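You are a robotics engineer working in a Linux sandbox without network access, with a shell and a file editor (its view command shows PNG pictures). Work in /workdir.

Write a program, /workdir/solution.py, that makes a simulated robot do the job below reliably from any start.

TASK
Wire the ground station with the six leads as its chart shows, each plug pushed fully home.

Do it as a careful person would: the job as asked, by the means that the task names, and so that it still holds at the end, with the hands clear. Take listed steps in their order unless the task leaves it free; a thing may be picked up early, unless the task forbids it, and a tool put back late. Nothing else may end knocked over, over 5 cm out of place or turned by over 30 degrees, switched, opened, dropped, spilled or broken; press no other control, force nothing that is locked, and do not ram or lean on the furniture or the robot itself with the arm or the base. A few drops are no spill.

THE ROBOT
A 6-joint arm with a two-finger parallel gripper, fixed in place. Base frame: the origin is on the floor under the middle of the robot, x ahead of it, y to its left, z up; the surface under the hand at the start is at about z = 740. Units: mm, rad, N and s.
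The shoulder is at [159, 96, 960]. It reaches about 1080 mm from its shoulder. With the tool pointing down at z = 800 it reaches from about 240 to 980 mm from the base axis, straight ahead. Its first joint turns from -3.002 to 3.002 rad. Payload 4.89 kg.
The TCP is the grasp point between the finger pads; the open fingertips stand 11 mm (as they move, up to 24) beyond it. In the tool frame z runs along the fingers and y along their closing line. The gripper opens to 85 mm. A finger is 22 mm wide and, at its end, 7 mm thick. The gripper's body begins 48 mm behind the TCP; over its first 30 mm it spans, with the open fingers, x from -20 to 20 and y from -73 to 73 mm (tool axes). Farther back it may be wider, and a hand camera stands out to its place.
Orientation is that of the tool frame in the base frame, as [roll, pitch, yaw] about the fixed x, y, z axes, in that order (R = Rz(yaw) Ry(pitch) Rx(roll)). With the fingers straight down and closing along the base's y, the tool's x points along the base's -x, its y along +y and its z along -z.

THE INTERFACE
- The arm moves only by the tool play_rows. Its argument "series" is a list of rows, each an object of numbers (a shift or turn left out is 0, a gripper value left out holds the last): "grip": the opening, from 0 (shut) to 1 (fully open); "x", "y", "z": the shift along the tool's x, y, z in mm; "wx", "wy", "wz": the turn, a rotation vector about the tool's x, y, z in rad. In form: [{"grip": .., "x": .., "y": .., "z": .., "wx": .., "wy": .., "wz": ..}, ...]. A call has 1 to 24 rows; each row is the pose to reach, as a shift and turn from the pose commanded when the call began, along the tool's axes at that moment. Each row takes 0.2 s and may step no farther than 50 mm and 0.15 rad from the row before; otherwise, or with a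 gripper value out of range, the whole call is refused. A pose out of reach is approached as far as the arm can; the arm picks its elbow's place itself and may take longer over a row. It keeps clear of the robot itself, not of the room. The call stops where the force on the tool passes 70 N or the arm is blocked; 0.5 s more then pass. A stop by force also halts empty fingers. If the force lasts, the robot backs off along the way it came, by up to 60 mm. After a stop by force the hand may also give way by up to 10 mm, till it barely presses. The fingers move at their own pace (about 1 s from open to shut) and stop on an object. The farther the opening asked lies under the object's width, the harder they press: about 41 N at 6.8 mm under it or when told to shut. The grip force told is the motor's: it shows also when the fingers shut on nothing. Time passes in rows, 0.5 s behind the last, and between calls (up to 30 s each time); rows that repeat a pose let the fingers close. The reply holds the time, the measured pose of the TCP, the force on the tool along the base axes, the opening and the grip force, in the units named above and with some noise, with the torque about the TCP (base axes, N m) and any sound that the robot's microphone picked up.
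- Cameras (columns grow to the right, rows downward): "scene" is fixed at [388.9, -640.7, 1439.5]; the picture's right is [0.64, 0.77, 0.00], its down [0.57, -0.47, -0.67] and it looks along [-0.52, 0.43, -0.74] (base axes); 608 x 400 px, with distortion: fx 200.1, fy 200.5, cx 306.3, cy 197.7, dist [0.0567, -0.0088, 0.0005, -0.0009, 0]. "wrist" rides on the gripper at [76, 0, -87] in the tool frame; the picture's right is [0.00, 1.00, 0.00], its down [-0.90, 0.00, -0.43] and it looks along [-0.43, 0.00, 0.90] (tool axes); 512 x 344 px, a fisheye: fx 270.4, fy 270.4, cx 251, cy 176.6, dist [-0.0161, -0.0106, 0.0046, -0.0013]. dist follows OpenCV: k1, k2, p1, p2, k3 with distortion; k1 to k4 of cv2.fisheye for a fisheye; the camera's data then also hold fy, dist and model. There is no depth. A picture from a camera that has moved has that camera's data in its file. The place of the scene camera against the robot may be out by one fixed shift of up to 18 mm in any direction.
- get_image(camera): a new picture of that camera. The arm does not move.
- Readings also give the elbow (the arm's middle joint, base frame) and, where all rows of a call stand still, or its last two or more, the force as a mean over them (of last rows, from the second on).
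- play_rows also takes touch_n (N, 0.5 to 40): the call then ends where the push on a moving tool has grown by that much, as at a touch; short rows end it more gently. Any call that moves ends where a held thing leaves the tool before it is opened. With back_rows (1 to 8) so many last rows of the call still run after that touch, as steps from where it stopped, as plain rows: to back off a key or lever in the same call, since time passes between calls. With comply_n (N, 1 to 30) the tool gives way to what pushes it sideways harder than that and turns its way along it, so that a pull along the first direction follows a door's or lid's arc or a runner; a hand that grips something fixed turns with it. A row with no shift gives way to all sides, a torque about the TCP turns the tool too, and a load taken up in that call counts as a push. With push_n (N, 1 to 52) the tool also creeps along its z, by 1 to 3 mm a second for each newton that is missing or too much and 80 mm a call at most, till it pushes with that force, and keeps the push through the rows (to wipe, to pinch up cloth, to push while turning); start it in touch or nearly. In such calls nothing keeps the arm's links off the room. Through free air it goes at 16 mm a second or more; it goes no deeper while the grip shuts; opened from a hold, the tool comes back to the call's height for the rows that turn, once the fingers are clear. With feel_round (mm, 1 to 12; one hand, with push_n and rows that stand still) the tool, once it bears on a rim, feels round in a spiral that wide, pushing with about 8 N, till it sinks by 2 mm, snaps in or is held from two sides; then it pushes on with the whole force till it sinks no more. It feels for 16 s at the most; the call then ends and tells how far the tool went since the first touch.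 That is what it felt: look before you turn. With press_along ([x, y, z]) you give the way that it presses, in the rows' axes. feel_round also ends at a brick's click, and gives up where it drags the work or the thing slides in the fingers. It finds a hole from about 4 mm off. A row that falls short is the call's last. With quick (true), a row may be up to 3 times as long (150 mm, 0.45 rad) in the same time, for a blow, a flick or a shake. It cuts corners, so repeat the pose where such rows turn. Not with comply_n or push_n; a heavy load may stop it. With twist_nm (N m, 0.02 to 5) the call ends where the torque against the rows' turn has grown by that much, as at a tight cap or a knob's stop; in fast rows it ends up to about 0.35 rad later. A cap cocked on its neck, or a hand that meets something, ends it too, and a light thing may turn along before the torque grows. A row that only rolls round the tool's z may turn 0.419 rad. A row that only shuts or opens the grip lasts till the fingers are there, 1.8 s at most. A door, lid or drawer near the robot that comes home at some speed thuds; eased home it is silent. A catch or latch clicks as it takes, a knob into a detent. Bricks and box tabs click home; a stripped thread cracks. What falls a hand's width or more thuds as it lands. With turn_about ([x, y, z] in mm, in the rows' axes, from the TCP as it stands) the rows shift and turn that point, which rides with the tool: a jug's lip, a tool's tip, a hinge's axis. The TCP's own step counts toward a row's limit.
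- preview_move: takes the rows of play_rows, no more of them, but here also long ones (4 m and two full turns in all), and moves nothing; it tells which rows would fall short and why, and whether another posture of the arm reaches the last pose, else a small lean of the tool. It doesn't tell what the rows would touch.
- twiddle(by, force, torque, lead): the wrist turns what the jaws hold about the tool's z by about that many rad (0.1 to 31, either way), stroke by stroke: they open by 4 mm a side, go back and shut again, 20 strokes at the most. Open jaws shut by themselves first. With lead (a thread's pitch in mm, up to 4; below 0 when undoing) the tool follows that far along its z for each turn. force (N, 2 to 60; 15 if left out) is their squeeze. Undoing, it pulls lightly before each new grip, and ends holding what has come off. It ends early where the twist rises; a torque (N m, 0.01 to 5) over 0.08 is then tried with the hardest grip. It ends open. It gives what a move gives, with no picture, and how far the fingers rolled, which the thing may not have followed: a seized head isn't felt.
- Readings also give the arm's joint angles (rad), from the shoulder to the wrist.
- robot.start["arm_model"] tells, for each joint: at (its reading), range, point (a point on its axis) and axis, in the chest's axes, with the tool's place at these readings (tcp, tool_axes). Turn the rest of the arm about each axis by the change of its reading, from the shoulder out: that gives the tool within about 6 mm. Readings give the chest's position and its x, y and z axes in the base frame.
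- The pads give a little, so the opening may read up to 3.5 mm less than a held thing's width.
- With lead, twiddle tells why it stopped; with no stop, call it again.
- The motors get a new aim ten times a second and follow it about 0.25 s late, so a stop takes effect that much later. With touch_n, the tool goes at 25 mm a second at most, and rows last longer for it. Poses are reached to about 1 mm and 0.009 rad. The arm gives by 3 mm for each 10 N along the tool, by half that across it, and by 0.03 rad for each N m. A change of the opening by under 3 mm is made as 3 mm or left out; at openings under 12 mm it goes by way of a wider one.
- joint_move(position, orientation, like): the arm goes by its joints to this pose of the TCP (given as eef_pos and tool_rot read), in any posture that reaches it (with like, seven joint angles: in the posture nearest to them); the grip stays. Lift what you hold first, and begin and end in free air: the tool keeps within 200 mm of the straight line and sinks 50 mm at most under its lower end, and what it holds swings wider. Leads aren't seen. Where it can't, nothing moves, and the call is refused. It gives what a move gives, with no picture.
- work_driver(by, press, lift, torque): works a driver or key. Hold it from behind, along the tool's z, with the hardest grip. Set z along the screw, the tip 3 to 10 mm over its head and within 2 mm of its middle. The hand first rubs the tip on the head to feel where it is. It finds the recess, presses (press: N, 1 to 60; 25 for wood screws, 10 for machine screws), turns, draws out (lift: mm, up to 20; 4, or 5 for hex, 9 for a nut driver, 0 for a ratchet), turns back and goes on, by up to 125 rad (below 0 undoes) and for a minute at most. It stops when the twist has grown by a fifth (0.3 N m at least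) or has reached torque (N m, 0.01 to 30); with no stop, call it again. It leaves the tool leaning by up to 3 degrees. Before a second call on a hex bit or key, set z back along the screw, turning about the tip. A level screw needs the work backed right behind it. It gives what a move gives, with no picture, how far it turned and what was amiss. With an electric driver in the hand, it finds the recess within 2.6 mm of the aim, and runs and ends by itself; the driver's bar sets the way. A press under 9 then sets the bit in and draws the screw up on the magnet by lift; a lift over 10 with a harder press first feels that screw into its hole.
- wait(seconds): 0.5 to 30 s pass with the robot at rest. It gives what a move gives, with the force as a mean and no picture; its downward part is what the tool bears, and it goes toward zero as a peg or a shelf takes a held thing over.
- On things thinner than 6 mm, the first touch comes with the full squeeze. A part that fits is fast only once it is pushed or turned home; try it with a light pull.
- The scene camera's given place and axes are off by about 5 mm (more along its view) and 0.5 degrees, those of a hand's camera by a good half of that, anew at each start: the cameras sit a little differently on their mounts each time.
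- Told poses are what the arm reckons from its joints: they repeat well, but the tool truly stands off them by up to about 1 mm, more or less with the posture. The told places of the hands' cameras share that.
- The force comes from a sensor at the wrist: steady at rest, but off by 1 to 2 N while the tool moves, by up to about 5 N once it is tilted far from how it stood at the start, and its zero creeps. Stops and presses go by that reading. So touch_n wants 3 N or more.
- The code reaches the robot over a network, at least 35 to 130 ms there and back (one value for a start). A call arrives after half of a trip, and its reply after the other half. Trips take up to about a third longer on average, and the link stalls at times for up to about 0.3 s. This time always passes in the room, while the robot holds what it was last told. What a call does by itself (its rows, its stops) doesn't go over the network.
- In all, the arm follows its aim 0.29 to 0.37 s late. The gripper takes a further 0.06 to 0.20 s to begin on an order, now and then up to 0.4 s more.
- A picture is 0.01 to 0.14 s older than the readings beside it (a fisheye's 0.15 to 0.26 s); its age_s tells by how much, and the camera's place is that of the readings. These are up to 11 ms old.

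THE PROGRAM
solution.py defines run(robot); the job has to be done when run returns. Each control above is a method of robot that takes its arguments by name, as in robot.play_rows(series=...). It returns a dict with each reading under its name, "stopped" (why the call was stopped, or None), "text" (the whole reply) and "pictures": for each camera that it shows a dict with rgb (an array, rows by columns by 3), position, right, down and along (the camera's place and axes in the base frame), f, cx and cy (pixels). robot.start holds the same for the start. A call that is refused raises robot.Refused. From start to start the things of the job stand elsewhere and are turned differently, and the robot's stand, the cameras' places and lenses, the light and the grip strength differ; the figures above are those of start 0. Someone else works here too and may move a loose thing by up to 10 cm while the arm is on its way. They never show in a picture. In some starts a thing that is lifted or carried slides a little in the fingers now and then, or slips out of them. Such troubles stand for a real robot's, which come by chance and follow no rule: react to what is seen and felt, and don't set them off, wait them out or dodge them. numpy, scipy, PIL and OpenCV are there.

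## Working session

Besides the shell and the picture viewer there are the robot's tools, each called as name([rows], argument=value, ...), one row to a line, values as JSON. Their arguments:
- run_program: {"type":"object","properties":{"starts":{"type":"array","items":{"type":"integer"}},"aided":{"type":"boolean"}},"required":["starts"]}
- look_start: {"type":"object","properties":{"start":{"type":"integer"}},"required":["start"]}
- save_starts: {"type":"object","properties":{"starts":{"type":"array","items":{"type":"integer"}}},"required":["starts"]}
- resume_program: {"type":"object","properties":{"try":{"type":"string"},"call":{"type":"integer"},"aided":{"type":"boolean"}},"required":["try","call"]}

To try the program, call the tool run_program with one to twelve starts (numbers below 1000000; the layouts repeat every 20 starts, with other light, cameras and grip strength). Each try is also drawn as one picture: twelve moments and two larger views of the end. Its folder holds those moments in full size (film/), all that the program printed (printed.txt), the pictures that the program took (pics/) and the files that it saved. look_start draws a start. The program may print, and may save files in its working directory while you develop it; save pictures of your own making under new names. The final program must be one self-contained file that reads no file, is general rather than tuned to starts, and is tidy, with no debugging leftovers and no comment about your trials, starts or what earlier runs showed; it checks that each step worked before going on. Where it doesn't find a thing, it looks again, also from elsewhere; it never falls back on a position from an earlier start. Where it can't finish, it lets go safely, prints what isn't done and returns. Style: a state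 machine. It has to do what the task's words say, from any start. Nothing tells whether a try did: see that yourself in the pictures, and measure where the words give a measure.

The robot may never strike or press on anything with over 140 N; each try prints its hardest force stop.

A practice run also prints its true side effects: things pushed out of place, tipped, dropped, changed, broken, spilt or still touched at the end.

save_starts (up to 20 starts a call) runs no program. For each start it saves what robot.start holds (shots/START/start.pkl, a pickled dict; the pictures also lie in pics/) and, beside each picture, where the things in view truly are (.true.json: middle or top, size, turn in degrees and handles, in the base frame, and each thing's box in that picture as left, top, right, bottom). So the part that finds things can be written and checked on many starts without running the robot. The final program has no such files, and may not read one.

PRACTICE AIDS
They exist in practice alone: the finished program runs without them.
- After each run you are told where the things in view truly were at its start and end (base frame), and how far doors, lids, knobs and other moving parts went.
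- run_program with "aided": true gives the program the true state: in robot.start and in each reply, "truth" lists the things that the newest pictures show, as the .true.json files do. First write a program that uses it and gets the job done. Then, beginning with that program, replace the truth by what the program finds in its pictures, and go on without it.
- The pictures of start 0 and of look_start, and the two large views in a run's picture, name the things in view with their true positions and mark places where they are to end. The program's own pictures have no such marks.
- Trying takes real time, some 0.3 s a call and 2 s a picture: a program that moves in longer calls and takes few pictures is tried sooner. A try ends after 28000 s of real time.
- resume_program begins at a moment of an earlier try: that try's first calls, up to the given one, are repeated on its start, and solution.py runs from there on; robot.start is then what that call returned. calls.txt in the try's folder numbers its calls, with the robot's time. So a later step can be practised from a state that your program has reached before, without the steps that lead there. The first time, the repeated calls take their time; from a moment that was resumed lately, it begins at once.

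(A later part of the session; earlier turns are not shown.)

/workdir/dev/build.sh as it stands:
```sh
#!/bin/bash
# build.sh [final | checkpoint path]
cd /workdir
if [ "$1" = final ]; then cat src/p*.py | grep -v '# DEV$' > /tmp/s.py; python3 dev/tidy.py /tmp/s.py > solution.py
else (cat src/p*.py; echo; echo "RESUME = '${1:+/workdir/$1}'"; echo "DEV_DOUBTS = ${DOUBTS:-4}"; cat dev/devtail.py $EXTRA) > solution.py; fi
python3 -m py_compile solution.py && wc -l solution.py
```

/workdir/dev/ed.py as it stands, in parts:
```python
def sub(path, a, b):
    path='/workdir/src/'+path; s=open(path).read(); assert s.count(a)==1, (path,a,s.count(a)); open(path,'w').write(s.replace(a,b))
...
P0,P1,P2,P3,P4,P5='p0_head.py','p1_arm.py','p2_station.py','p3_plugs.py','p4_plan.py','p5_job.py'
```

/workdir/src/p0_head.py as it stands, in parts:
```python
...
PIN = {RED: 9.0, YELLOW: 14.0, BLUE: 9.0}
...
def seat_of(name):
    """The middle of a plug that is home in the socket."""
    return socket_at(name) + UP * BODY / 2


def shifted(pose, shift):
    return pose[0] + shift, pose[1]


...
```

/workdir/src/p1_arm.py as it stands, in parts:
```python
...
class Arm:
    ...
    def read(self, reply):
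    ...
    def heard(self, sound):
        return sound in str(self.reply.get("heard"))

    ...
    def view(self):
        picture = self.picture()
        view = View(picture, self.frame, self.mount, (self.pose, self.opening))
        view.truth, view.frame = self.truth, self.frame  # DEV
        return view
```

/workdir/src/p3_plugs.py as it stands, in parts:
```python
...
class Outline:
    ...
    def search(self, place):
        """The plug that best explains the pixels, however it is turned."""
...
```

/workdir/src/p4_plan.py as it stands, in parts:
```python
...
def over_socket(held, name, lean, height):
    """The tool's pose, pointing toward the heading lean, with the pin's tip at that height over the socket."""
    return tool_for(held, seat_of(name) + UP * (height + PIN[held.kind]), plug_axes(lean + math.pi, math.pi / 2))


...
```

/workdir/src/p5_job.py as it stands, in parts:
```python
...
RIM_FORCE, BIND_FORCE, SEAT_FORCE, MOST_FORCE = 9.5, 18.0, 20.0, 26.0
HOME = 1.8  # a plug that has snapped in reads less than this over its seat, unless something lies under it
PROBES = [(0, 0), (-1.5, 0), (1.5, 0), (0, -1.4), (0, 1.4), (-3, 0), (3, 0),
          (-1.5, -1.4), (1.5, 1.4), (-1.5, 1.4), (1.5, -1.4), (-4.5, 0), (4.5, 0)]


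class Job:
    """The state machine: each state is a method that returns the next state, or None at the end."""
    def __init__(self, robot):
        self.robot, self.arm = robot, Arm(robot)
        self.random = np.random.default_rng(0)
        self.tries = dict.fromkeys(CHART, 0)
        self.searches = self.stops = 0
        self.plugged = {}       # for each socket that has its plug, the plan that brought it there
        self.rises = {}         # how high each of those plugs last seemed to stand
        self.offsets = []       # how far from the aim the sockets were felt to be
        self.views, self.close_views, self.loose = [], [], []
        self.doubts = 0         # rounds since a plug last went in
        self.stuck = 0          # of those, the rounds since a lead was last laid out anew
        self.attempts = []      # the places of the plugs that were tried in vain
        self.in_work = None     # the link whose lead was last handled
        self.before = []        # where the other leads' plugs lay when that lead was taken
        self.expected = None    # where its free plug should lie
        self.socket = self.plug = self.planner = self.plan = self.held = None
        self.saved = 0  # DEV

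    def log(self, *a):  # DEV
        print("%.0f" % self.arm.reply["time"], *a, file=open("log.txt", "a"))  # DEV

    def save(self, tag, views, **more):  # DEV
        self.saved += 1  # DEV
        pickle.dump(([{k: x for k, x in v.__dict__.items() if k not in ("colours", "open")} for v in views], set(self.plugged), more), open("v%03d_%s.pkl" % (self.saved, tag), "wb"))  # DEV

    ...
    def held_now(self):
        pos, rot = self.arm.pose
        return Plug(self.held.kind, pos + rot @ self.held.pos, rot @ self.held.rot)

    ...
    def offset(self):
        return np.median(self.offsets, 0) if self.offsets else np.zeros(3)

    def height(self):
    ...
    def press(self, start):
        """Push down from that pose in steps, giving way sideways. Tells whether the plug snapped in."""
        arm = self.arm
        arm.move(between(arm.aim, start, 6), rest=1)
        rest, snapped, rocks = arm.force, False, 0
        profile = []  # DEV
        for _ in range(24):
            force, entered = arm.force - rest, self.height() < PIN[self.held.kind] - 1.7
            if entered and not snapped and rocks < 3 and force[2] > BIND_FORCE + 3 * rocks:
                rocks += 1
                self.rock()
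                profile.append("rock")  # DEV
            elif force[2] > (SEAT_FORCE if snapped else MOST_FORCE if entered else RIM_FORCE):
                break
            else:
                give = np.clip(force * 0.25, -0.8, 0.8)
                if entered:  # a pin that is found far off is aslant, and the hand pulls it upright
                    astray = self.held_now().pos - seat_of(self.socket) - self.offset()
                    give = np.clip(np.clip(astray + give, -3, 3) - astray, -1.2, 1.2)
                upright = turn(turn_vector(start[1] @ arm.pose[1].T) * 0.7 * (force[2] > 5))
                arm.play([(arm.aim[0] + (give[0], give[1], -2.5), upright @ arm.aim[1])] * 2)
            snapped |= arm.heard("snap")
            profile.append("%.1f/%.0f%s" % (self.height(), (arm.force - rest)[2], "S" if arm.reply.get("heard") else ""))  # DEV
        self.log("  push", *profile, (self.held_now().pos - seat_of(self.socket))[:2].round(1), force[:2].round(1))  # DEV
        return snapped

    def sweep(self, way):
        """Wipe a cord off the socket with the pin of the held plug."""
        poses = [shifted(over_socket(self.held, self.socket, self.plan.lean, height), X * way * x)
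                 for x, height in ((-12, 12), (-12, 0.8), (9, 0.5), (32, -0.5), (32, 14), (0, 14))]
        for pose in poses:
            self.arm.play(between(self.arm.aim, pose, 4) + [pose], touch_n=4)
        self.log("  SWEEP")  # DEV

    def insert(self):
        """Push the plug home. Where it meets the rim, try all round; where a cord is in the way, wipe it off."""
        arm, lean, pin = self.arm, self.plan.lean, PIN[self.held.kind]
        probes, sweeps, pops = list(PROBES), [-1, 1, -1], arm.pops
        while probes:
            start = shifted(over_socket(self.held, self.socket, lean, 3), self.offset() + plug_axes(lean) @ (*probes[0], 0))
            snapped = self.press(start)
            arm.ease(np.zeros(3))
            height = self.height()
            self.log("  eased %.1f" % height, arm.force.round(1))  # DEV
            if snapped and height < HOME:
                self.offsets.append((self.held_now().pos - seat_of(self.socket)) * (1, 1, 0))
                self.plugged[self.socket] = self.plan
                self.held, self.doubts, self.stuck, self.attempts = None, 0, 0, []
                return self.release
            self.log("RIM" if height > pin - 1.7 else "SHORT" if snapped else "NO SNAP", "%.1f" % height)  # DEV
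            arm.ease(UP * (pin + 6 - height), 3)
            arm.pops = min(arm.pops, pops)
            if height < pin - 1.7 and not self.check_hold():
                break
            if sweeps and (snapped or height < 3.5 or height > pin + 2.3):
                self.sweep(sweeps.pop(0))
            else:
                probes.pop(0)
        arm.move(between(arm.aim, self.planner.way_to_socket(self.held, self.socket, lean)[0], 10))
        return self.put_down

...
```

View /workdir/view/a.png

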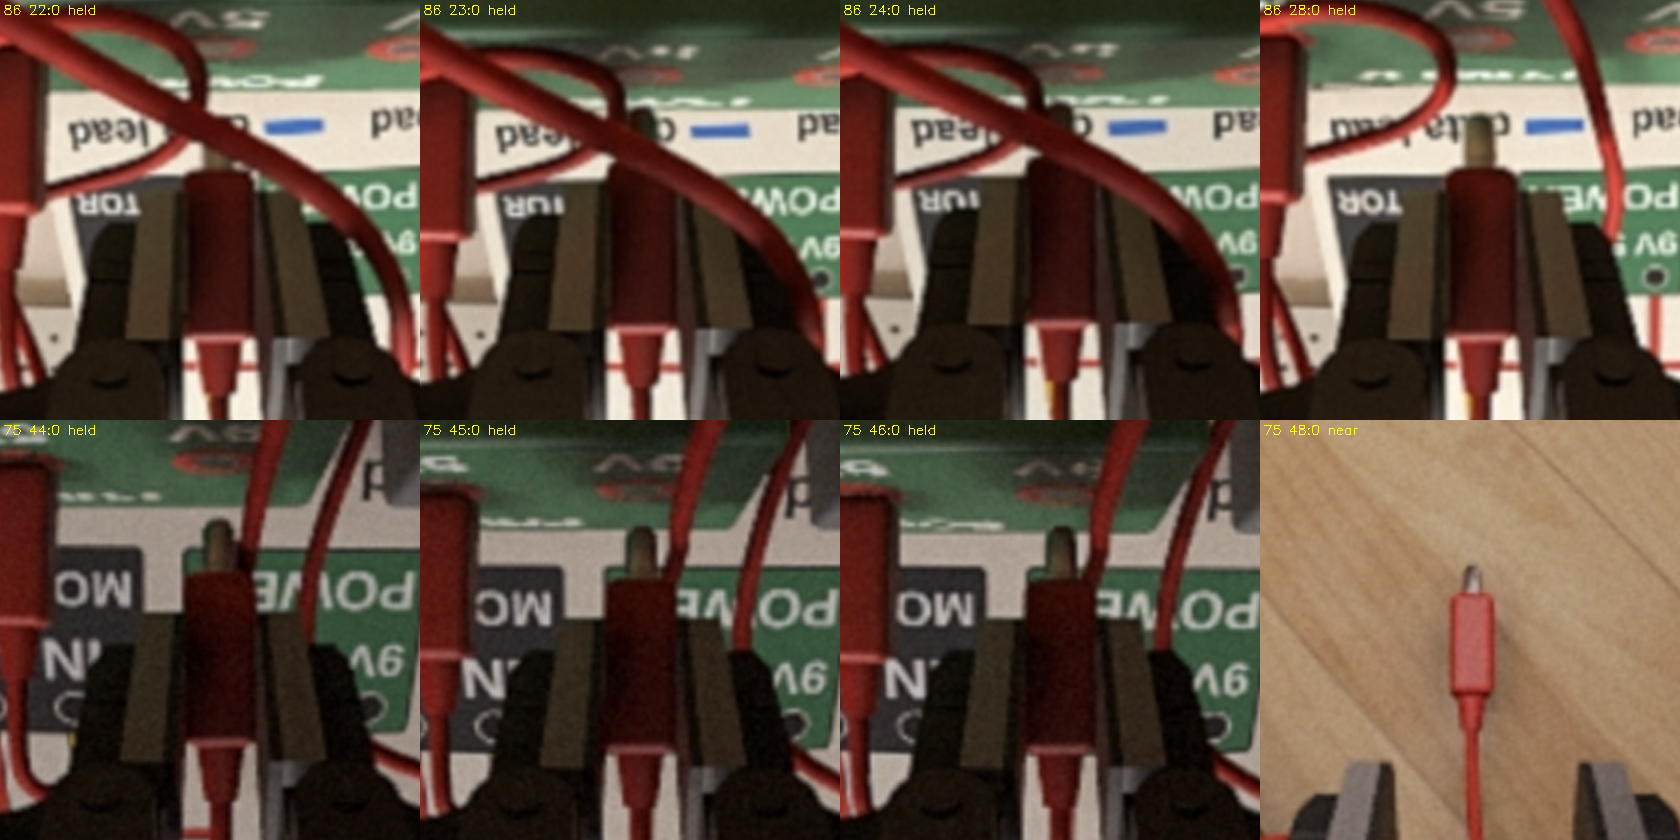

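```bash
cd /workdir; cat > dev/t33.py <<'E'
import glob,re,collections
rows=[]
for f in sorted(glob.glob('runs/0[23]*/log.txt')):
    if int(f[5:8])<22: continue
    L=open(f).read().split('\n'); sock=None
    for i,l in enumerate(L):
        m=re.search(r'-> (\w+ \w+)',l)
        if m: sock=m[1]
        if ' push ' in l and 'S' in l:
            toks=re.findall(r'(-?[\d.]+)/(-?\d+)(S?)|(rock)',l)
            e=next((x for x in L[i+1:i+4] if 'eased' in x),None)
            if not e: continue
            eased=float(e.split()[2])
            hs=[(float(t[0]),int(t[1]),t[2]) for t in toks if t[0]]
            k=next((j for j,h in enumerate(hs) if h[2]),None)
            if k is None: continue
            rows.append((eased,hs[k][0],hs[k-1][0],hs[-1][0],f[5:-8],sock,l[:170]))
print(len(rows))
import numpy as np
E=np.array([r[0] for r in rows]); print(np.histogram(E,np.arange(-1.5,3.6,0.25)))
for r in sorted(rows,reverse=True)[:45]: print('%.1f snap %.1f before %.1f last %.1f'%r[:4],r[4],r[5],r[6][r[6].find('push')+20:])
E
python3 dev/t33.py
```

```text
489
(array([  1,   0,   0,   1,   5,  25,  85,  90, 141,  53,  62,  12,  10,
         1,   0,   1,   0,   0,   1,   0]), array([-1.5 , -1.25, -1.  , -0.75, -0.5 , -0.25,  0.  ,  0.25,  0.5 ,
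        0.75,  1.  ,  1.25,  1.5 ,  1.75,  2.  ,  2.25,  2.5 ,  2.75,
        3.  ,  3.25,  3.5 ]))
3.1 snap 2.6 before 2.9 last 2.6 031_start86 POWER 5V 6/9 6.0/12 4.9/16 2.9/15 2.9/21 rock 2.6/19S 2.6/25 [-1. -1.] [-3.1 -0.8]
2.3 snap 1.9 before 2.0 last 1.9 031_start86 POWER 5V .5/5 5.9/7 5.0/11 4.4/13 2.3/16 2.1/20 rock 2.0/18 2.0/23 rock 1.9/24S [-0.9 -0.9] [-0.7  0.1]
1.8 snap 1.8 before 5.6 last 1.8 030_start73 RECEIVER OUT 11.7/4 8.5/3 7.7/6 7.2/8 6.3/11 5.6/15 1.8/13S 1.8/18 1.8/22 [-0.8  1.8] [-0.5  0.1]
1.7 snap 1.7 before 5.6 last 1.6 030_start73 MODEM USB 2/9 7.3/10 6.6/14 5.6/16 1.7/12S 1.7/17 1.7/20 1.6/25 [-0.6  1.5] [-2.5 -1.4]
1.7 snap 1.7 before 2.3 last 1.2 031_start86 POWER 5V 4/5 5.7/8 5.3/11 4.3/15 2.4/16 2.3/20 rock 1.7/19S 1.2/24 [-0.7 -0.9] [-1.7  2. ]
1.7 snap 1.6 before 5.5 last 1.7 030_start73 RECEIVER 9V 6/7 7.1/10 6.5/12 5.5/16 1.6/14S 1.7/17 1.7/22 [-1.   1.5] [-1.   0.4]
1.6 snap 1.7 before 6.2 last 1.6 030_start73 RECORDER OUT 1.6/4 8.6/3 7.4/7 7.0/9 6.2/12 1.7/10S 1.7/14 1.6/18 1.6/23 [0.4 1.6] [-2.1  0.9]
1.6 snap 1.6 before 5.8 last 1.5 030_start73 RECEIVER OUT 0.8/6 7.9/6 7.2/8 6.8/10 5.8/13 1.6/10S 1.5/14 1.6/20 1.5/23 [-0.6  1.8] [ 1.8 -0.3]
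1.6 snap 1.6 before 5.4 last 1.5 030_start73 POWER 5V 3/6 6.9/9 6.3/12 5.4/15 1.6/13S 1.5/18 1.5/21 [-0.3  1.7] [-0.4 -0.6]
1.6 snap 1.6 before 5.3 last 1.5 031_start91 RECORDER 5V 0/6 6.6/10 5.9/14 5.3/17 1.6/14S 1.6/20 1.5/26 [ 1.4 -1.1] [-0.9 -0.2]
1.5 snap 1.7 before 5.9 last 1.4 029_start59 RECORDER USB 9/7 6.8/10 5.9/14 1.7/10S 1.5/13 1.4/21 [ 1.3 -0.6] [-2.5  0.2]
1.5 snap 1.6 before 5.9 last 1.5 030_start54 POWER 9V 5/7 6.6/11 5.9/14 1.6/10S 1.6/17 1.5/21 [-0.4 -0.4] [-0.8 -0.1]
1.5 snap 1.6 before 5.3 last 1.4 031_start91 MODEM USB /9 6.3/10 5.3/13 1.6/11S 1.4/15 1.4/19 1.4/26 [ 0.2 -1.3] [-1.7 -0.6]
1.4 snap 1.4 before 5.5 last 1.3 031_start74 RECORDER USB 9/7 6.6/9 5.5/14 1.4/10S 1.3/17 1.3/23 [ 0.  -0.3] [-0.1  0.1]
1.4 snap 1.3 before 5.1 last 1.3 029_start54 RECORDER 5V 4/7 6.5/11 5.1/16 1.3/12S 1.4/18 1.3/23 [ 0.7 -0.8] [-2.4 -0.1]
1.3 snap 2.1 before 5.7 last 1.2 030_start58 RECORDER USB 9/8 5.7/10 2.1/8S 1.4/13 1.3/19 1.2/25 [ 1.4 -0.1] [-2.8  2.2]
1.3 snap 1.4 before 5.7 last 1.3 025_start41 RECEIVER OUT 11.6/4 8.5/3 7.5/5 6.8/8 5.7/12 1.4/8S 1.3/13 1.3/17 1.3/23 [0.7 0.9] [-0.8  0.4]
1.3 snap 1.4 before 5.2 last 1.3 029_start53 POWER 12V 7/6 6.5/7 5.7/11 5.2/15 1.4/12S 1.4/16 1.4/20 1.3/25 [-1.1  1.3] [-0.8 -1.2]
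1.3 snap 1.4 before 5.0 last 1.2 025_start41 MONITOR IN 0.9/5 7.9/3 7.6/8 6.7/11 5.8/14 5.0/17 1.4/16S 1.3/20 1.2/26 [-1.1  1.2] [-0.3  1.6]
1.3 snap 1.3 before 6.0 last 1.2 030_start73 POWER 9V 1/7 6.7/10 6.0/12 1.3/9S 1.4/13 1.3/16 1.2/22 [-1.4  1.6] [-1.3 -0.5]
1.3 snap 1.2 before 5.4 last 1.2 028_start70 RECEIVER OUT 0.7/4 7.9/2 7.2/6 6.5/8 5.4/13 1.2/10S 1.2/14 1.3/19 1.2/24 [-1.4  0.3] [1.2 0.4]
1.3 snap 1.2 before 5.3 last 1.3 031_start74 POWER 5V 5/7 6.4/11 5.9/15 5.3/20 rock 1.2/10S 1.3/17 1.3/22 [ 1.9 -0.3] [-1.6  1.9]
1.3 snap 1.2 before 5.2 last 1.3 030_start73 RECORDER IN 2.0/5 11.6/9 10.7/12 9.5/14 9.2/18 8.7/21 rock 5.2/14 5.2/19 1.2/18S 1.3/22 [-1.   1.5] [-2.   0.8]
1.3 snap 1.2 before 5.1 last 1.2 029_start54 RECEIVER OUT 11.5/4 7.8/4 7.1/7 5.9/12 5.1/15 1.2/11S 1.2/17 1.2/24 [-1.2 -0.5] [ 0.6 -0.8]
1.3 snap 1.1 before 5.4 last 1.1 025_start41 RECEIVER 9V 8.4/7 6.9/9 6.0/13 5.4/15 1.1/12S 1.2/17 1.1/23 [0.1 1.2] [-1.3 -0.8]
1.2 snap 2.2 before 5.4 last 1.1 025_start51 RECORDER USB 7/6 6.2/10 5.4/13 2.2/7S 1.3/10 1.2/17 1.1/21 [-1.3  1. ] [-1.6  0. ]
1.2 snap 1.3 before 8.1 last 1.2 029_start57 RECORDER IN 1.3/4 10.8/8 8.5/8 8.2/12 8.1/17 8.1/21 rock 1.3/6S 1.3/12 1.2/16 1.2/20 1.2/25 [ 2.8 -1. ] [-1.7  0.3]
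1.2 snap 1.3 before 5.7 last 1.2 025_start41 RECORDER IN 11.7/5 8.2/3 7.4/6 6.5/9 5.7/12 1.3/9S 1.2/14 1.2/18 1.2/24 [-0.3  1.5] [-1.2  1.3]
1.2 snap 1.3 before 5.7 last 1.1 030_start73 RECORDER USB /7 6.5/9 5.7/12 1.3/9S 1.2/13 1.1/17 1.1/20 [-1.4  1.7] [ 0.2 -1.3]
1.2 snap 1.3 before 5.6 last 1.1 025_start41 MONITOR 12V .2/7 6.4/9 5.6/12 1.3/7S 1.2/13 1.2/18 1.1/23 [1.1 1.3] [-1.9  2.1]
1.2 snap 1.3 before 5.5 last 1.2 031_start74 RECORDER IN 11.3/4 7.7/4 7.4/6 6.6/11 5.5/16 1.3/10S 1.3/18 1.2/23 [ 0.5 -0.3] [1.4 1. ]
1.2 snap 1.3 before 5.4 last 1.2 030_start67 RECORDER USB 0/6 6.2/9 5.4/13 1.3/9S 1.3/16 1.2/20 [ 0.1 -2. ] [-2.1 -0.3]
1.2 snap 1.3 before 5.3 last 1.2 030_start54 RECORDER OUT 1.4/5 8.1/3 7.3/8 6.3/11 5.3/15 1.3/10S 1.3/16 1.2/21 [ 0.6 -0.4] [-0.1 -1. ]
1.2 snap 1.2 before 5.7 last 1.1 028_start69 RECORDER USB /6 6.6/9 5.7/13 1.2/9S 1.2/15 1.2/20 1.1/26 [-0.6 -0.5] [-1.1 -0.2]
1.2 snap 1.2 before 5.5 last 1.3 029_start54 RECEIVER 9V 3/6 6.6/9 5.5/13 1.2/9S 1.2/15 1.3/21 [-2.1 -0.1] [-0.3 -0. ]
1.2 snap 1.1 before 5.5 last 1.1 029_start63 MONITOR IN 1.1/5 7.9/3 7.4/6 6.0/10 5.5/15 1.1/10S 1.1/16 1.1/21 [-0.7  1. ] [-0.9 -0.5]
1.2 snap 1.1 before 5.1 last 1.1 029_start57 POWER 5V 7/6 6.6/9 5.8/13 5.1/16 1.1/13S 1.1/18 1.1/22 [ 1.  -0.9] [-2.1  0.4]
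1.2 snap 1.0 before 5.2 last 1.0 028_start69 RECEIVER OUT 11.2/4 7.7/3 7.6/7 7.2/11 6.2/14 5.2/18 1.0/16S 1.0/19 1.0/23 [0.5 0. ] [-1.5 -0.9]
1.1 snap 1.3 before 5.4 last 1.0 030_start54 MODEM USB 9/8 6.6/9 5.4/14 1.3/10S 1.2/16 1.1/20 1.0/24 [-0.7 -0.2] [-0.8  2. ]
1.1 snap 1.2 before 5.6 last 1.1 031_start91 RECORDER IN 1.3/4 10.2/6 7.0/5 6.3/9 5.6/12 1.2/9S 1.0/13 1.1/19 1.1/22 [ 0.9 -1.3] [-1.6  0.6]
1.1 snap 1.2 before 5.1 last 1.0 029_start53 MONITOR 12V /7 6.4/8 5.5/12 5.1/15 1.2/10S 1.1/16 1.1/20 1.0/25 [0.5 1.3] [-2.3 -0. ]
1.1 snap 1.2 before 5.0 last 1.1 031_start74 POWER 12V /7 6.2/10 5.0/15 1.2/10S 1.1/17 1.1/23 [ 1.6 -0.4] [ 1.5 -0.1]
1.1 snap 1.2 before 5.0 last 1.1 025_start41 RECORDER USB 9/7 6.1/11 5.0/16 1.2/10S 1.1/18 1.1/24 [ 1.1 -0.3] [-1.1  3. ]
1.1 snap 1.2 before 4.8 last 1.0 030_start73 RECORDER 5V 0/8 6.5/10 5.6/13 4.8/16 1.2/13S 1.1/17 1.0/23 [-0.6  1.2] [0.6 0.4]
1.1 snap 1.1 before 5.5 last 1.1 030_start73 MONITOR 12V 8/6 6.1/9 5.5/13 1.1/9S 1.1/14 1.0/17 1.1/23 [-1.4  1.9] [-1.3 -0.7]
```

```bash
cd /workdir; cat >> dev/t33.py <<'E'
print('----')
J=np.array([r[2]-r[1] for r in rows]); print(np.histogram(J,np.arange(0,8,0.4)))
for r in sorted(rows,key=lambda r:r[2]-r[1])[:22]: print('%.1f snap %.1f before %.1f last %.1f'%r[:4],r[4],r[5],r[6][r[6].find('push')+20:])
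print('---- relative')
by=collections.defaultdict(list); rel=[]
for r in rows:
    prev=by[r[4]]
    if prev: rel.append((r[0]-np.median(prev),len(prev),r))
    if r[2]-r[1]>3: prev.append(r[0])
print(np.histogram([x[0] for x in rel],np.arange(-1.5,3.6,0.25)))
for d,n,r in sorted(rel,reverse=True)[:14]: print('%.2f n%d'%(d,n),'%.1f snap %.1f before %.1f last %.1f'%r[:4],r[4],r[5],r[6][r[6].find('push')+20:])
E
python3 dev/t33.py | sed -n '/^----$/,$p'
```

```text
----
(array([  2,   1,   0,   0,   2,   0,   1,   0,  10, 107, 215, 122,  14,
         7,   1,   3,   2,   1,   1]), array([0. , 0.4, 0.8, 1.2, 1.6, 2. , 2.4, 2.8, 3.2, 3.6, 4. , 4.4, 4.8,
       5.2, 5.6, 6. , 6.4, 6.8, 7.2, 7.6]))
2.3 snap 1.9 before 2.0 last 1.9 031_start86 POWER 5V .5/5 5.9/7 5.0/11 4.4/13 2.3/16 2.1/20 rock 2.0/18 2.0/23 rock 1.9/24S [-0.9 -0.9] [-0.7  0.1]
3.1 snap 2.6 before 2.9 last 2.6 031_start86 POWER 5V 6/9 6.0/12 4.9/16 2.9/15 2.9/21 rock 2.6/19S 2.6/25 [-1. -1.] [-3.1 -0.8]
1.7 snap 1.7 before 2.3 last 1.2 031_start86 POWER 5V 4/5 5.7/8 5.3/11 4.3/15 2.4/16 2.3/20 rock 1.7/19S 1.2/24 [-0.7 -0.9] [-1.7  2. ]
0.7 snap 0.7 before 2.4 last 0.8 028_start65 RECORDER OUT 1.1/3 9.8/6 6.9/6 6.3/10 5.3/14 4.8/16 2.4/11 0.7/18S 0.8/22 [-0.3  1.2] [-1.6  0.1]
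1.0 snap 1.0 before 2.9 last 1.0 029_start53 MONITOR IN 11.2/3 10.1/6 7.9/6 7.0/9 6.1/12 5.2/15 2.9/15 1.0/17S 1.0/21 [0.6 1.3] [ 1.1 -1.2]
1.0 snap 1.5 before 4.3 last 0.1 031_start75 POWER 9V /6 6.1/8 5.0/12 4.3/15 1.5/15S 0.6/19 0.1/23 [ 0.2 -0.9] [2.  1.6]
0.7 snap 1.3 before 4.5 last 0.6 025_start50 POWER 9V 6/6 6.9/9 5.2/12 4.5/15 1.3/14S 0.8/18 0.6/23 [-0.4 -1.2] [-0.2 -0.9]
1.2 snap 2.2 before 5.4 last 1.1 025_start51 RECORDER USB 7/6 6.2/10 5.4/13 2.2/7S 1.3/10 1.2/17 1.1/21 [-1.3  1. ] [-1.6  0. ]
0.9 snap 2.3 before 5.7 last 0.9 031_start85 RECEIVER OUT 1.0/4 9.8/6 7.1/4 6.2/8 5.7/13 2.3/9S 0.8/12 0.8/18 0.9/21 [-1.6 -1.2] [ 0.6 -0.6]
1.0 snap 1.1 before 4.6 last 1.0 028_start70 POWER 5V 5/7 6.3/10 5.7/13 4.6/17 1.1/15S 1.0/20 [0.3 0.5] [-0.9  1.3]
0.6 snap 0.6 before 4.1 last 0.6 031_start90 RECORDER IN 0.7/4 9.8/6 6.8/4 5.8/8 5.0/12 4.1/15 0.6/13S 0.5/18 0.6/22 [-0.3  0.5] [1.2 0.1]
0.7 snap 0.8 before 4.3 last 0.7 025_start48 RECEIVER OUT 0.5/5 7.5/3 6.8/6 5.9/10 5.3/13 4.3/17 0.8/15S 0.7/21 [-0.8 -0.8] [-1.3  2. ]
0.6 snap 0.7 before 4.3 last 0.6 026_start51 None 4/9 5.6/10 5.2/12 4.3/11 0.7/13S 0.6/20 [-1.2  1.4] [0.6 0.1]
1.1 snap 1.2 before 4.8 last 1.0 030_start73 RECORDER 5V 0/8 6.5/10 5.6/13 4.8/16 1.2/13S 1.1/17 1.0/23 [-0.6  1.2] [0.6 0.4]
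1.0 snap 1.0 before 4.6 last 0.9 031_start74 RECORDER OUT 10.9/4 9.9/8 7.5/10 7.4/16 7.2/22 rock 4.5/15 4.6/20 4.6/27 rock 1.0/17S 0.9/22 [ 0.3 -0.2] [-0.1  1. ]
0.6 snap 0.5 before 4.1 last 0.5 031_start85 POWER 12V /6 6.0/8 5.3/11 4.1/15 0.5/13S 0.4/17 0.5/23 [-0.7 -1. ] [ 1.5 -0.5]
1.3 snap 1.4 before 5.0 last 1.2 025_start41 MONITOR IN 0.9/5 7.9/3 7.6/8 6.7/11 5.8/14 5.0/17 1.4/16S 1.3/20 1.2/26 [-1.1  1.2] [-0.3  1.6]
0.9 snap 0.9 before 4.5 last 0.7 028_start52 POWER 5V /7 6.0/9 5.0/13 4.5/16 0.9/13S 0.8/20 0.7/25 [2.  0.3] [-0.4  1.2]
1.3 snap 2.1 before 5.7 last 1.2 030_start58 RECORDER USB 9/8 5.7/10 2.1/8S 1.4/13 1.3/19 1.2/25 [ 1.4 -0.1] [-2.8  2.2]
0.0 snap 0.1 before 3.8 last 0.1 025_start44 RECEIVER OUT 12.5/8 9.2/5 6.5/5 5.5/8 4.4/12 3.8/15 0.1/12S 0.2/16 0.1/23 [-1.8  0.5] [-3.8  0.3]
0.6 snap 0.6 before 4.3 last 0.6 025_start49 RECORDER 5V 2/7 6.0/9 5.2/13 4.3/16 0.6/13S 0.6/18 0.6/23 [ 0.7 -0.7] [0.4 0.1]
1.0 snap 1.1 before 4.8 last 1.0 029_start57 RECORDER 5V /7 6.5/9 5.7/13 4.8/16 1.1/15S 1.0/18 1.0/23 [ 0.9 -0.6] [0.5 0.6]
---- relative
(array([  0,   0,   1,   6,  55, 100, 148,  90,  27,   6,   4,   1,   1,
         0,   1,   0,   0,   0,   1,   0]), array([-1.5 , -1.25, -1.  , -0.75, -0.5 , -0.25,  0.  ,  0.25,  0.5 ,
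        0.75,  1.  ,  1.25,  1.5 ,  1.75,  2.  ,  2.25,  2.5 ,  2.75,
        3.  ,  3.25,  3.5 ]))
3.00 n4 3.1 snap 2.6 before 2.9 last 2.6 031_start86 POWER 5V 6/9 6.0/12 4.9/16 2.9/15 2.9/21 rock 2.6/19S 2.6/25 [-1. -1.] [-3.1 -0.8]
2.20 n4 2.3 snap 1.9 before 2.0 last 1.9 031_start86 POWER 5V .5/5 5.9/7 5.0/11 4.4/13 2.3/16 2.1/20 rock 2.0/18 2.0/23 rock 1.9/24S [-0.9 -0.9] [-0.7  0.1]
1.60 n4 1.7 snap 1.7 before 2.3 last 1.2 031_start86 POWER 5V 4/5 5.7/8 5.3/11 4.3/15 2.4/16 2.3/20 rock 1.7/19S 1.2/24 [-0.7 -0.9] [-1.7  2. ]
1.30 n1 1.3 snap 2.1 before 5.7 last 1.2 030_start58 RECORDER USB 9/8 5.7/10 2.1/8S 1.4/13 1.3/19 1.2/25 [ 1.4 -0.1] [-2.8  2.2]
1.15 n8 1.0 snap 1.5 before 4.3 last 0.1 031_start75 POWER 9V /6 6.1/8 5.0/12 4.3/15 1.5/15S 0.6/19 0.1/23 [ 0.2 -0.9] [2.  1.6]
1.05 n10 1.2 snap 1.1 before 5.5 last 1.1 029_start63 MONITOR IN 1.1/5 7.9/3 7.4/6 6.0/10 5.5/15 1.1/10S 1.1/16 1.1/21 [-0.7  1. ] [-0.9 -0.5]
1.00 n1 1.5 snap 1.7 before 5.9 last 1.4 029_start59 RECORDER USB 9/7 6.8/10 5.9/14 1.7/10S 1.5/13 1.4/21 [ 1.3 -0.6] [-2.5  0.2]
1.00 n1 1.2 snap 2.2 before 5.4 last 1.1 025_start51 RECORDER USB 7/6 6.2/10 5.4/13 2.2/7S 1.3/10 1.2/17 1.1/21 [-1.3  1. ] [-1.6  0. ]
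1.00 n1 1.4 snap 1.4 before 5.5 last 1.3 031_start74 RECORDER USB 9/7 6.6/9 5.5/14 1.4/10S 1.3/17 1.3/23 [ 0.  -0.3] [-0.1  0.1]
0.95 n4 0.7 snap 0.6 before 4.9 last 0.7 031_start75 POWER 5V 3/6 6.9/10 6.1/13 5.4/18 4.9/22 rock 0.6/12S 0.6/19 0.7/23 [ 4.1 -1.2] [11.5  0.2]
0.90 n1 0.7 snap 0.9 before 5.4 last 0.8 025_start40 RECORDER USB /7 6.0/10 5.4/13 0.9/9S 0.8/14 0.8/19 0.8/24 [-0.4  0.3] [0.2 0.2]
0.80 n7 1.3 snap 1.2 before 5.4 last 1.2 028_start70 RECEIVER OUT 0.7/4 7.9/2 7.2/6 6.5/8 5.4/13 1.2/10S 1.2/14 1.3/19 1.2/24 [-1.4  0.3] [1.2 0.4]
0.80 n5 1.6 snap 1.6 before 5.3 last 1.5 031_start91 RECORDER 5V 0/6 6.6/10 5.9/14 5.3/17 1.6/14S 1.6/20 1.5/26 [ 1.4 -1.1] [-0.9 -0.2]
0.80 n3 0.9 snap 1.0 before 5.0 last 0.9 030_start68 POWER 12V 7/6 6.2/9 5.5/12 5.0/16 1.0/14S 0.9/18 0.9/23 [-1.6  0.7] [ 0.5 -0.4]
```

```bash
cd /workdir; cat dev/ed.py; cp -r src old/src_v3c_copy 2>/dev/null; cat > /tmp/e.py <<'E'
exec(open('/workdir/dev/ed.py').read())
sub(P5,'''HOME = 1.8  # a plug that has snapped in reads less than this over its seat, unless something lies under it
''','''LEAP = 3.2  # a plug that snaps in leaps at least this far, unless a cord lies under its shoulder
''')
sub(P5,'''        self.offsets = []       # how far from the aim the sockets were felt to be
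''','''        self.offsets = []       # how far from the aim the seats were felt to be
''')
sub(P5,'''        return np.median(self.offsets, 0) if self.offsets else np.zeros(3)
''','''        return np.median(self.offsets, 0) * (1, 1, 0) if self.offsets else np.zeros(3)

    def is_home(self, leap):
        """Whether the held plug has snapped in and stands as low as the others did."""
        level = np.median(self.offsets, 0)[2] if self.offsets else 1.0
        return leap is not None and self.height() < level + (1.6 if leap > LEAP else 0.7)
''')
sub(P5,'''        """Push down from that pose in steps, giving way sideways. Tells whether the plug snapped in."""''',
 '''        """Push down from that pose, giving way sideways. Gives the plug's leap at the snap, or None."""''')
sub(P5,'''        rest, snapped, rocks = arm.force, False, 0
''','''        rest, leap, rocks = arm.force, None, 0
''')
sub(P5,'''            force, entered = arm.force - rest, self.height() < PIN[self.held.kind] - 1.7
''','''            force, height = arm.force - rest, self.height()
            entered, snapped = height < PIN[self.held.kind] - 1.7, leap is not None
''')
sub(P5,'''            snapped |= arm.heard("snap")
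''','''            if arm.heard("snap") and not snapped:
                leap = height - self.height()
''')
sub(P5,'''        return snapped

    def sweep''','''        return leap

    def sweep''')
sub(P5,'''        poses = [shifted(over_socket(self.held, self.socket, self.plan.lean, height), X * way * x)
                 for x, height in ((-12, 12), (-12, 0.8), (9, 0.5), (32, -0.5), (32, 14), (0, 14))]
        for pose in poses:
''','''        for x, y, height in WIPE:
            pose = shifted(over_socket(self.held, self.socket, self.plan.lean, height), (X * x + Y * y) * way)
''')
sub(P5,'''(-4.5, 0), (4.5, 0)]
''','''(-4.5, 0), (4.5, 0)]
WIPE = [(-12, 0, 12), (-12, 0, 1.2), (-3, 9, 1.2), (6, 9, 1.2), (-3, -9, 1.2), (6, -9, 1.2), (9, 0, 0.8),
        (32, 0, -0.5), (32, 0, 14), (0, 0, 14)]  # the pin's way over a socket: x, y and height
''')
sub(P5,'''            snapped = self.press(start)
''','''            leap = self.press(start)
''')
sub(P5,'''            if snapped and height < HOME:
                self.offsets.append((self.held_now().pos - seat_of(self.socket)) * (1, 1, 0))
''','''            if self.is_home(leap):
                self.offsets.append(self.held_now().pos - seat_of(self.socket))
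''')
sub(P5,'''"SHORT" if snapped else''','''"SHORT" if leap is not None else''')
sub(P5,'''            if sweeps and (snapped or height < 3.5''','''            if sweeps and (leap is not None or height < 3.5''')
sub(P5,'''        self.log("  SWEEP")  # DEV''','''        self.save("swept", [self.arm.view()], held=self.held.__dict__)  # DEV
        self.log("  SWEEP", self.saved)  # DEV''')
E
python3 /tmp/e.py; grep -n 'call' runs/031_start75/log.txt | tail -6; DOUBTS=12 dev/build.sh runs/031_start86/c0384.pkl
cat > dev/stop.py <<'E'


_release = Job.release
def release(self):
    _release(self)
    self.save("after", [self.arm.view()])
    return None
Job.release = release
E
DOUBTS=12 EXTRA=dev/stop.py dev/build.sh runs/031_start86/c0384.pkl
```

```text
def sub(path, a, b):
    path='/workdir/src/'+path; s=open(path).read(); assert s.count(a)==1, (path,a,s.count(a)); open(path,'w').write(s.replace(a,b))
def block(path, start, end, new):
    path='/workdir/src/'+path; s=open(path).read(); assert s.count(start)==1,(start,s.count(start)); i=s.index(start); j=s.index(end,i) if end else len(s); open(path,'w').write(s[:i]+new+s[j:])
def add(path, new):
    path='/workdir/src/'+path; s=open(path).read().rstrip('\n'); open(path,'w').write(s+'\n'+new)
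P0,P1,P2,P3,P4,P5='p0_head.py','p1_arm.py','p2_station.py','p3_plugs.py','p4_plan.py','p5_job.py'
154:837 [call 633]
168:906 [call 689]
191:1063 [call 792]
205:1132 [call 846]
218:1223 [call 907]
232:1288 [call 963]
1650 solution.py
1658 solution.py
```

```bash
cd /workdir; DOUBTS=12 EXTRA=dev/stop.py dev/build.sh runs/031_start86/c0294.pkl
```

```text
1658 solution.py
```

resume_program(try="031_start86", call=294)

```text
start 86: the program ran to its end; ended at 520 s after 86 calls; force stops 0; side effects: none; picture: runs/032_start86/film.png
truly, at the start (base frame, mm): power lead middle [630.0, -160.0, 743.0]; power plug middle [730.0, -218.0, 746.0], turned 49.0 degrees; power plug middle [702.0, -251.0, 746.0], turned 49.0 degrees; power lead middle [412.0, -429.0, 743.0]; power plug middle [527.0, -446.0, 746.0], turned 71.0 degrees; power plug middle [513.0, -488.0, 746.0], turned 70.0 degrees; power lead middle [388.0, -448.0, 745.0]; power plug middle [474.0, -525.0, 746.0], turned 40.0 degrees; power plug middle [439.0, -552.0, 746.0], turned 38.0 degrees; video lead middle [505.0, -278.0, 744.0]; video plug middle [597.0, -353.0, 746.0], turned 41.0 degrees; video plug middle [562.0, -380.0, 746.0], turned 39.0 degrees; video lead middle [274.0, -476.0, 743.0]; video plug middle [364.0, -553.0, 746.0], turned 39.0 degrees; video plug middle [330.0, -580.0, 746.0], turned 39.0 degrees; data lead middle [519.0, -216.0, 743.0]
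truly, at the end (base frame, mm): power lead middle [589.0, -545.0, 793.0]; power plug middle [509.0, -427.0, 751.0], turned -53.0 degrees; power plug middle [537.0, -570.0, 797.0], turned -135.0 degrees; power lead middle [360.0, -455.0, 745.0]; power plug middle [468.0, -464.0, 746.0], turned -83.0 degrees; power plug middle [470.0, -487.0, 748.0], turned -112.0 degrees; power lead middle [499.0, -616.0, 814.0]; power plug middle [513.0, -594.0, 797.0], turned -44.0 degrees; power plug middle [433.0, -675.0, 797.0], turned -7.0 degrees; video lead middle [544.0, -260.0, 743.0]; video plug middle [611.0, -354.0, 746.0], turned 18.0 degrees; video plug middle [564.0, -381.0, 746.0], turned 26.0 degrees; video lead middle [272.0, -478.0, 743.0]; video plug middle [340.0, -568.0, 746.0], turned 23.0 degrees; video plug middle [330.0, -580.0, 746.0], turned 39.0 degrees; data lead middle [752.0, -416.0, 822.0]
```

```bash
cd /workdir; cat runs/032_start86/log.txt | cut -c1-200; ls runs/032_start86/*.pkl; N=1 S=3 W=70 python3 dev/hv.py runs/032_start86 $(ls runs/032_start86 | grep -E 'held|swept|after' | cut -c2-4 | tail -8)
```

```text
404 [call 294]
424 survey 19 n 7 scene 11
424   seats 1.4 0.7 1.2 -0.9 / 0
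424 -> POWER 5V p(-109.1 -28.3 6.0 h4 t-0 r0 m0.91) spot None held p(-2.2 -0.0 24.4 h-0 t-36 r0 m0.00) w 12.0 28.0 cost 1.4 lean 0 [-135. -280.    6.]
446   near 20 6 p(-109.1 -28.4 6.0 h4 t-0 r0 m0.93) [-0.  -0.1  0. ]
451   down False [ 0.4  1.5 -2. ] [-0.1 -0.5 -0.5]
454   shut 11.9 [ 0.3  1.2 -0.5] [-0.1 -0.6 -1. ]
456    held 21 11.9 slide 1.25
472   carried [-180. -320.  560.] 11.9 [ 0.7  1.9 -2.3] scene 12
472    held 22 11.9 slide -1.25
482      heard snap [ -21. -371.   69.]
483   push 9.5/-0 8.0/3 6.9/6 5.9/8 4.9/12 4.0/15 1.8/16 0.7/18S -0.1/23 [-0.7 -0.9] [ 0.5 -1.2]
484   eased 0.7 [0.4 1.3 0.7]
484 SHORT 0.7
486      heard pop [ -21. -371.   83.]
486    held 23 11.9 slide -0.25
504   SWEEP 24
513      heard snap [ -21. -371.   69.]
515   push 9.8/1 8.3/3 7.3/6 5.9/8 5.1/11 4.4/14 0.1/12S 0.2/16 0.2/22 [-0.7 -1. ] [-0.1 -0.5]
516   eased 0.2 [ 0.6  2.1 -1.4]
runs/032_start86/c0294.pkl
runs/032_start86/v019_survey.pkl
runs/032_start86/v020_near.pkl
runs/032_start86/v021_held.pkl
runs/032_start86/v022_held.pkl
runs/032_start86/v023_held.pkl
runs/032_start86/v024_swept.pkl
runs/032_start86/v025_after.pkl
```

View /workdir/view/a.png

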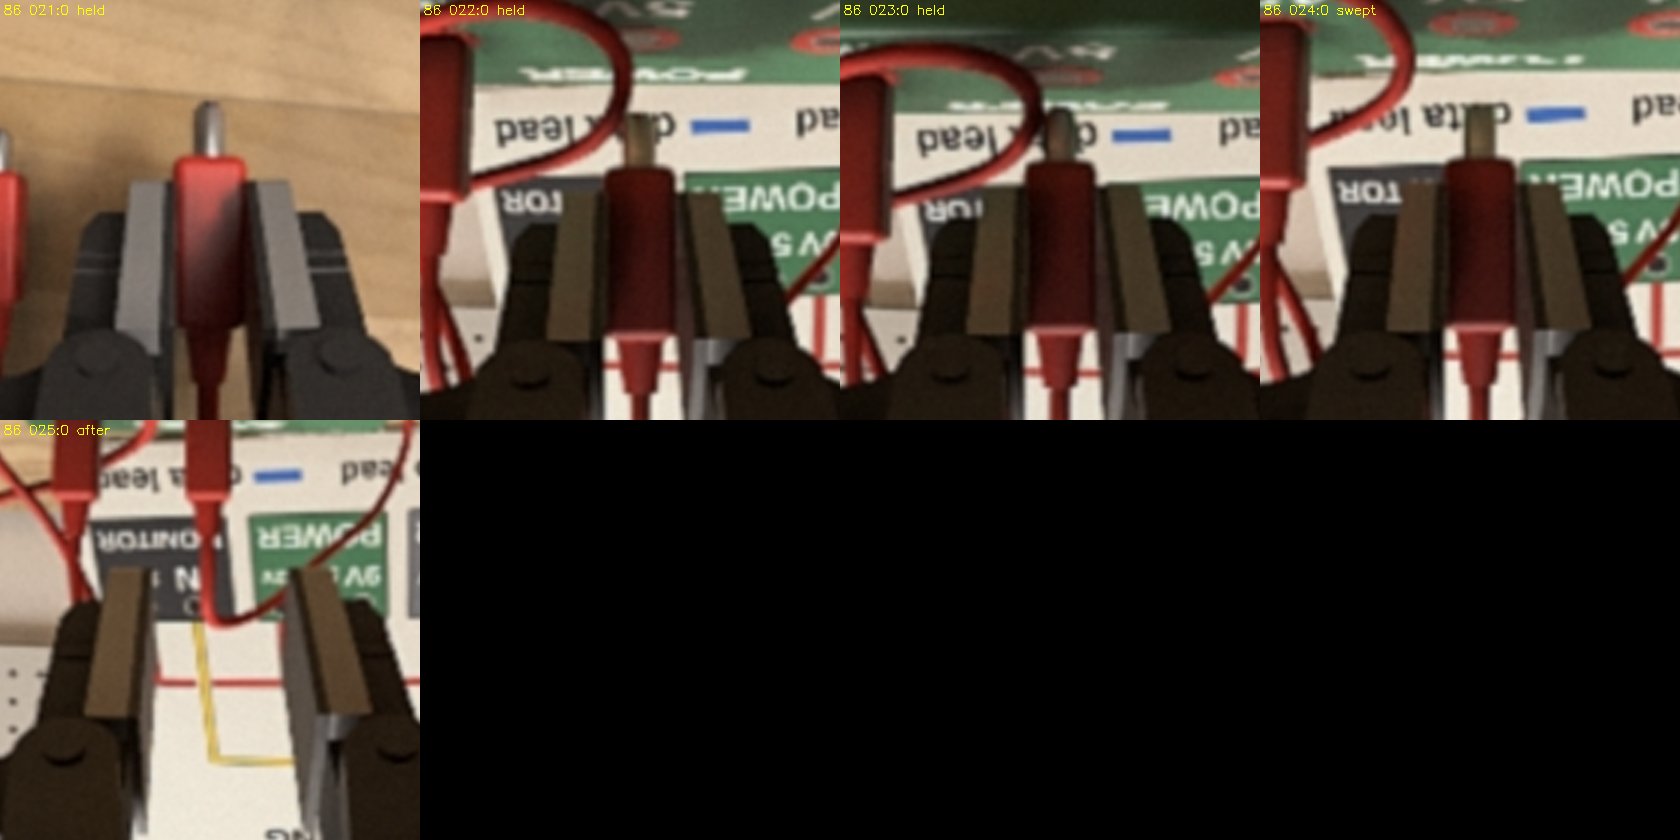

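```bash
cd /workdir; DOUBTS=12 EXTRA=dev/stop.py dev/build.sh runs/031_start75/c0689.pkl
```

```text
1658 solution.py
```

resume_program(try="031_start75", call=689)

```text
start 75: the program ran to its end; ended at 1032 s after 86 calls; force stops 0; side effects: none; picture: runs/033_start75/film.png
truly, at the start (base frame, mm): power lead middle [450.0, -179.0, 742.0]; power plug middle [538.0, -255.0, 746.0], turned 38.0 degrees; power plug middle [503.0, -282.0, 746.0], turned 38.0 degrees; power lead middle [253.0, -401.0, 742.0]; power plug middle [360.0, -448.0, 746.0], turned 55.0 degrees; power plug middle [334.0, -484.0, 746.0], turned 55.0 degrees; power lead middle [255.0, -505.0, 743.0]; power plug middle [352.0, -569.0, 746.0], turned 46.0 degrees; power plug middle [322.0, -600.0, 746.0], turned 46.0 degrees; video lead middle [364.0, -403.0, 743.0]; video plug middle [474.0, -447.0, 746.0], turned 57.0 degrees; video plug middle [450.0, -484.0, 746.0], turned 57.0 degrees; video lead middle [161.0, -522.0, 743.0]; video plug middle [228.0, -620.0, 746.0], turned 24.0 degrees; video plug middle [188.0, -638.0, 746.0], turned 24.0 degrees; data lead middle [434.0, -297.0, 742.0]
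truly, at the end (base frame, mm): power lead middle [462.0, -552.0, 806.0]; power plug middle [341.0, -539.0, 747.0], turned 94.0 degrees; power plug middle [420.0, -617.0, 797.0], turned -134.0 degrees; power lead middle [425.0, -600.0, 799.0]; power plug middle [396.0, -641.0, 797.0], turned 45.0 degrees; power plug middle [463.0, -574.0, 797.0], turned 133.0 degrees; power lead middle [378.0, -743.0, 848.0]; power plug middle [372.0, -665.0, 797.0], turned -44.0 degrees; power plug middle [291.0, -745.0, 797.0], turned -45.0 degrees; video lead middle [585.0, -523.0, 811.0]; video plug middle [581.0, -455.0, 795.0], turned -45.0 degrees; video plug middle [510.0, -526.0, 795.0], turned -135.0 degrees; video lead middle [161.0, -523.0, 743.0]; video plug middle [228.0, -620.0, 746.0], turned 24.0 degrees; video plug middle [185.0, -640.0, 746.0], turned 21.0 degrees; data lead middle [611.0, -487.0, 823.0]
```

```bash
cd /workdir; cat runs/033_start75/log.txt | cut -c1-200
```

```text
906 [call 689]
926 survey 41 n 7 scene 25
926   seats 0.1 -0.4 1.4 -0.6 -0.6 0.2 0.8 -1.0 / 0
926 -> POWER 9V p(-178.2 -40.8 6.0 h-6 t-0 r0 m0.91) spot None held p(-2.2 -0.0 24.4 h-0 t-36 r0 m0.00) w 12.0 28.0 cost 0.4 lean 0 [-135. -296.    6.]
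948   near 42 7 p(-178.1 -40.9 6.0 h-7 t-0 r0 m0.89) [ 0.2 -0.1  0. ]
954   down False [1.1 0.3 0.6] [ 0.3 -0.8 -0.1]
956   shut 12.1 [1.1 0.6 0.7] [ 0.2 -1.5 -0.4]
958    held 43 12.1 slide 2.0
974   carried [-180. -336.  560.] 12.1 [ 2.6  0.1 -0.9] scene 26
974    held 44 12.1 slide 0.75
995      heard snap [ -20. -337.   73.]
995   push 9.3/1 8.1/4 7.1/6 5.9/8 5.0/12 4.2/14 2.2/17 2.1/21 rock 2.0/22 rock 2.0/21 2.0/26 rock 1.9/26S [ 0.4 -1.3] [0.4 0.8]
997   eased 2.3 [ 2.6  0.1 -0.3]
997 SHORT 2.3
998      heard pop [ -20. -337.   86.]
998    held 45 12.1 slide 0.0
1016   SWEEP 46
1024      heard snap [ -20. -337.   71.]
1027   push 9.7/1 8.3/4 6.8/6 5.7/8 4.9/12 4.0/17 -0.2/14S -0.2/20 -0.2/24 [ 0.7 -1.2] [-0.3  1.3]
1028   eased -0.2 [2.4 0.7 0.5]
```

```bash
cd /workdir; sed -i 's/level + (1.6 if leap > LEAP else 0.7)/level + (2.0 if leap > LEAP else 0.7)/' src/p5_job.py; cat > dev/tidy.py <<'E'
import re,sys
s=open(sys.argv[1]).read()
s=re.sub(r'[ \t]+\n','\n',s)
s=re.sub(r'\n{3,}(?=    )','\n\n',s)              # one blank line inside a class
s=re.sub(r'\n{4,}','\n\n\n',s)
s=re.sub(r'\n+(# -{20,})',r'\n\n\n\1',s)
sys.stdout.write(s.rstrip('\n')+'\n')
E
dev/build.sh final; awk 'length>110{print FILENAME":"FNR": "length}' solution.py | wc -l;  awk 'length>120{print FNR": "length": "$0}' solution.py; python3 -c "import pyflakes" ; python3 -c "import pycodestyle"; python3 -c "import black"
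```

```text
1528 solution.py
41
538: 127:         shine = np.maximum((185 - rgb[..., 2]) / 25, (243 - around[..., 1]) / 8 * (around[..., 0] > 220) * (rgb[..., 2] < 240))
713: 124:     strip = view.sample(view.rgb.astype(np.float32), grid(face, plug.axis, plug.rot[:, 1], span, np.linspace(-1.5, 1.5, 7)))
1050: 122:         for x, dy, heading in itertools.product((-110, -145, -180), range(-120, 121, 30), np.arange(-8, 8) * math.pi / 8):
1061: 126:             points = grid(spot.pos * (1, 1, 0.4), spot.axis, spot.rot[:, 1], np.arange(-40, 30, 3.0), np.arange(-24, 25, 3.0))
1441: 124:             start = shifted(over_socket(self.held, self.socket, lean, 3), self.offset() + plug_axes(lean) @ (*probes[0], 0))Traceback (most recent call last):
  File "<string>", line 1, in <module>
    import pyflakes
ModuleNotFoundError: No module named 'pyflakes'
Traceback (most recent call last):
  File "<string>", line 1, in <module>
    import pycodestyle
ModuleNotFoundError: No module named 'pycodestyle'
Traceback (most recent call last):
  File "<string>", line 1, in <module>
    import black
ModuleNotFoundError: No module named 'black'
```

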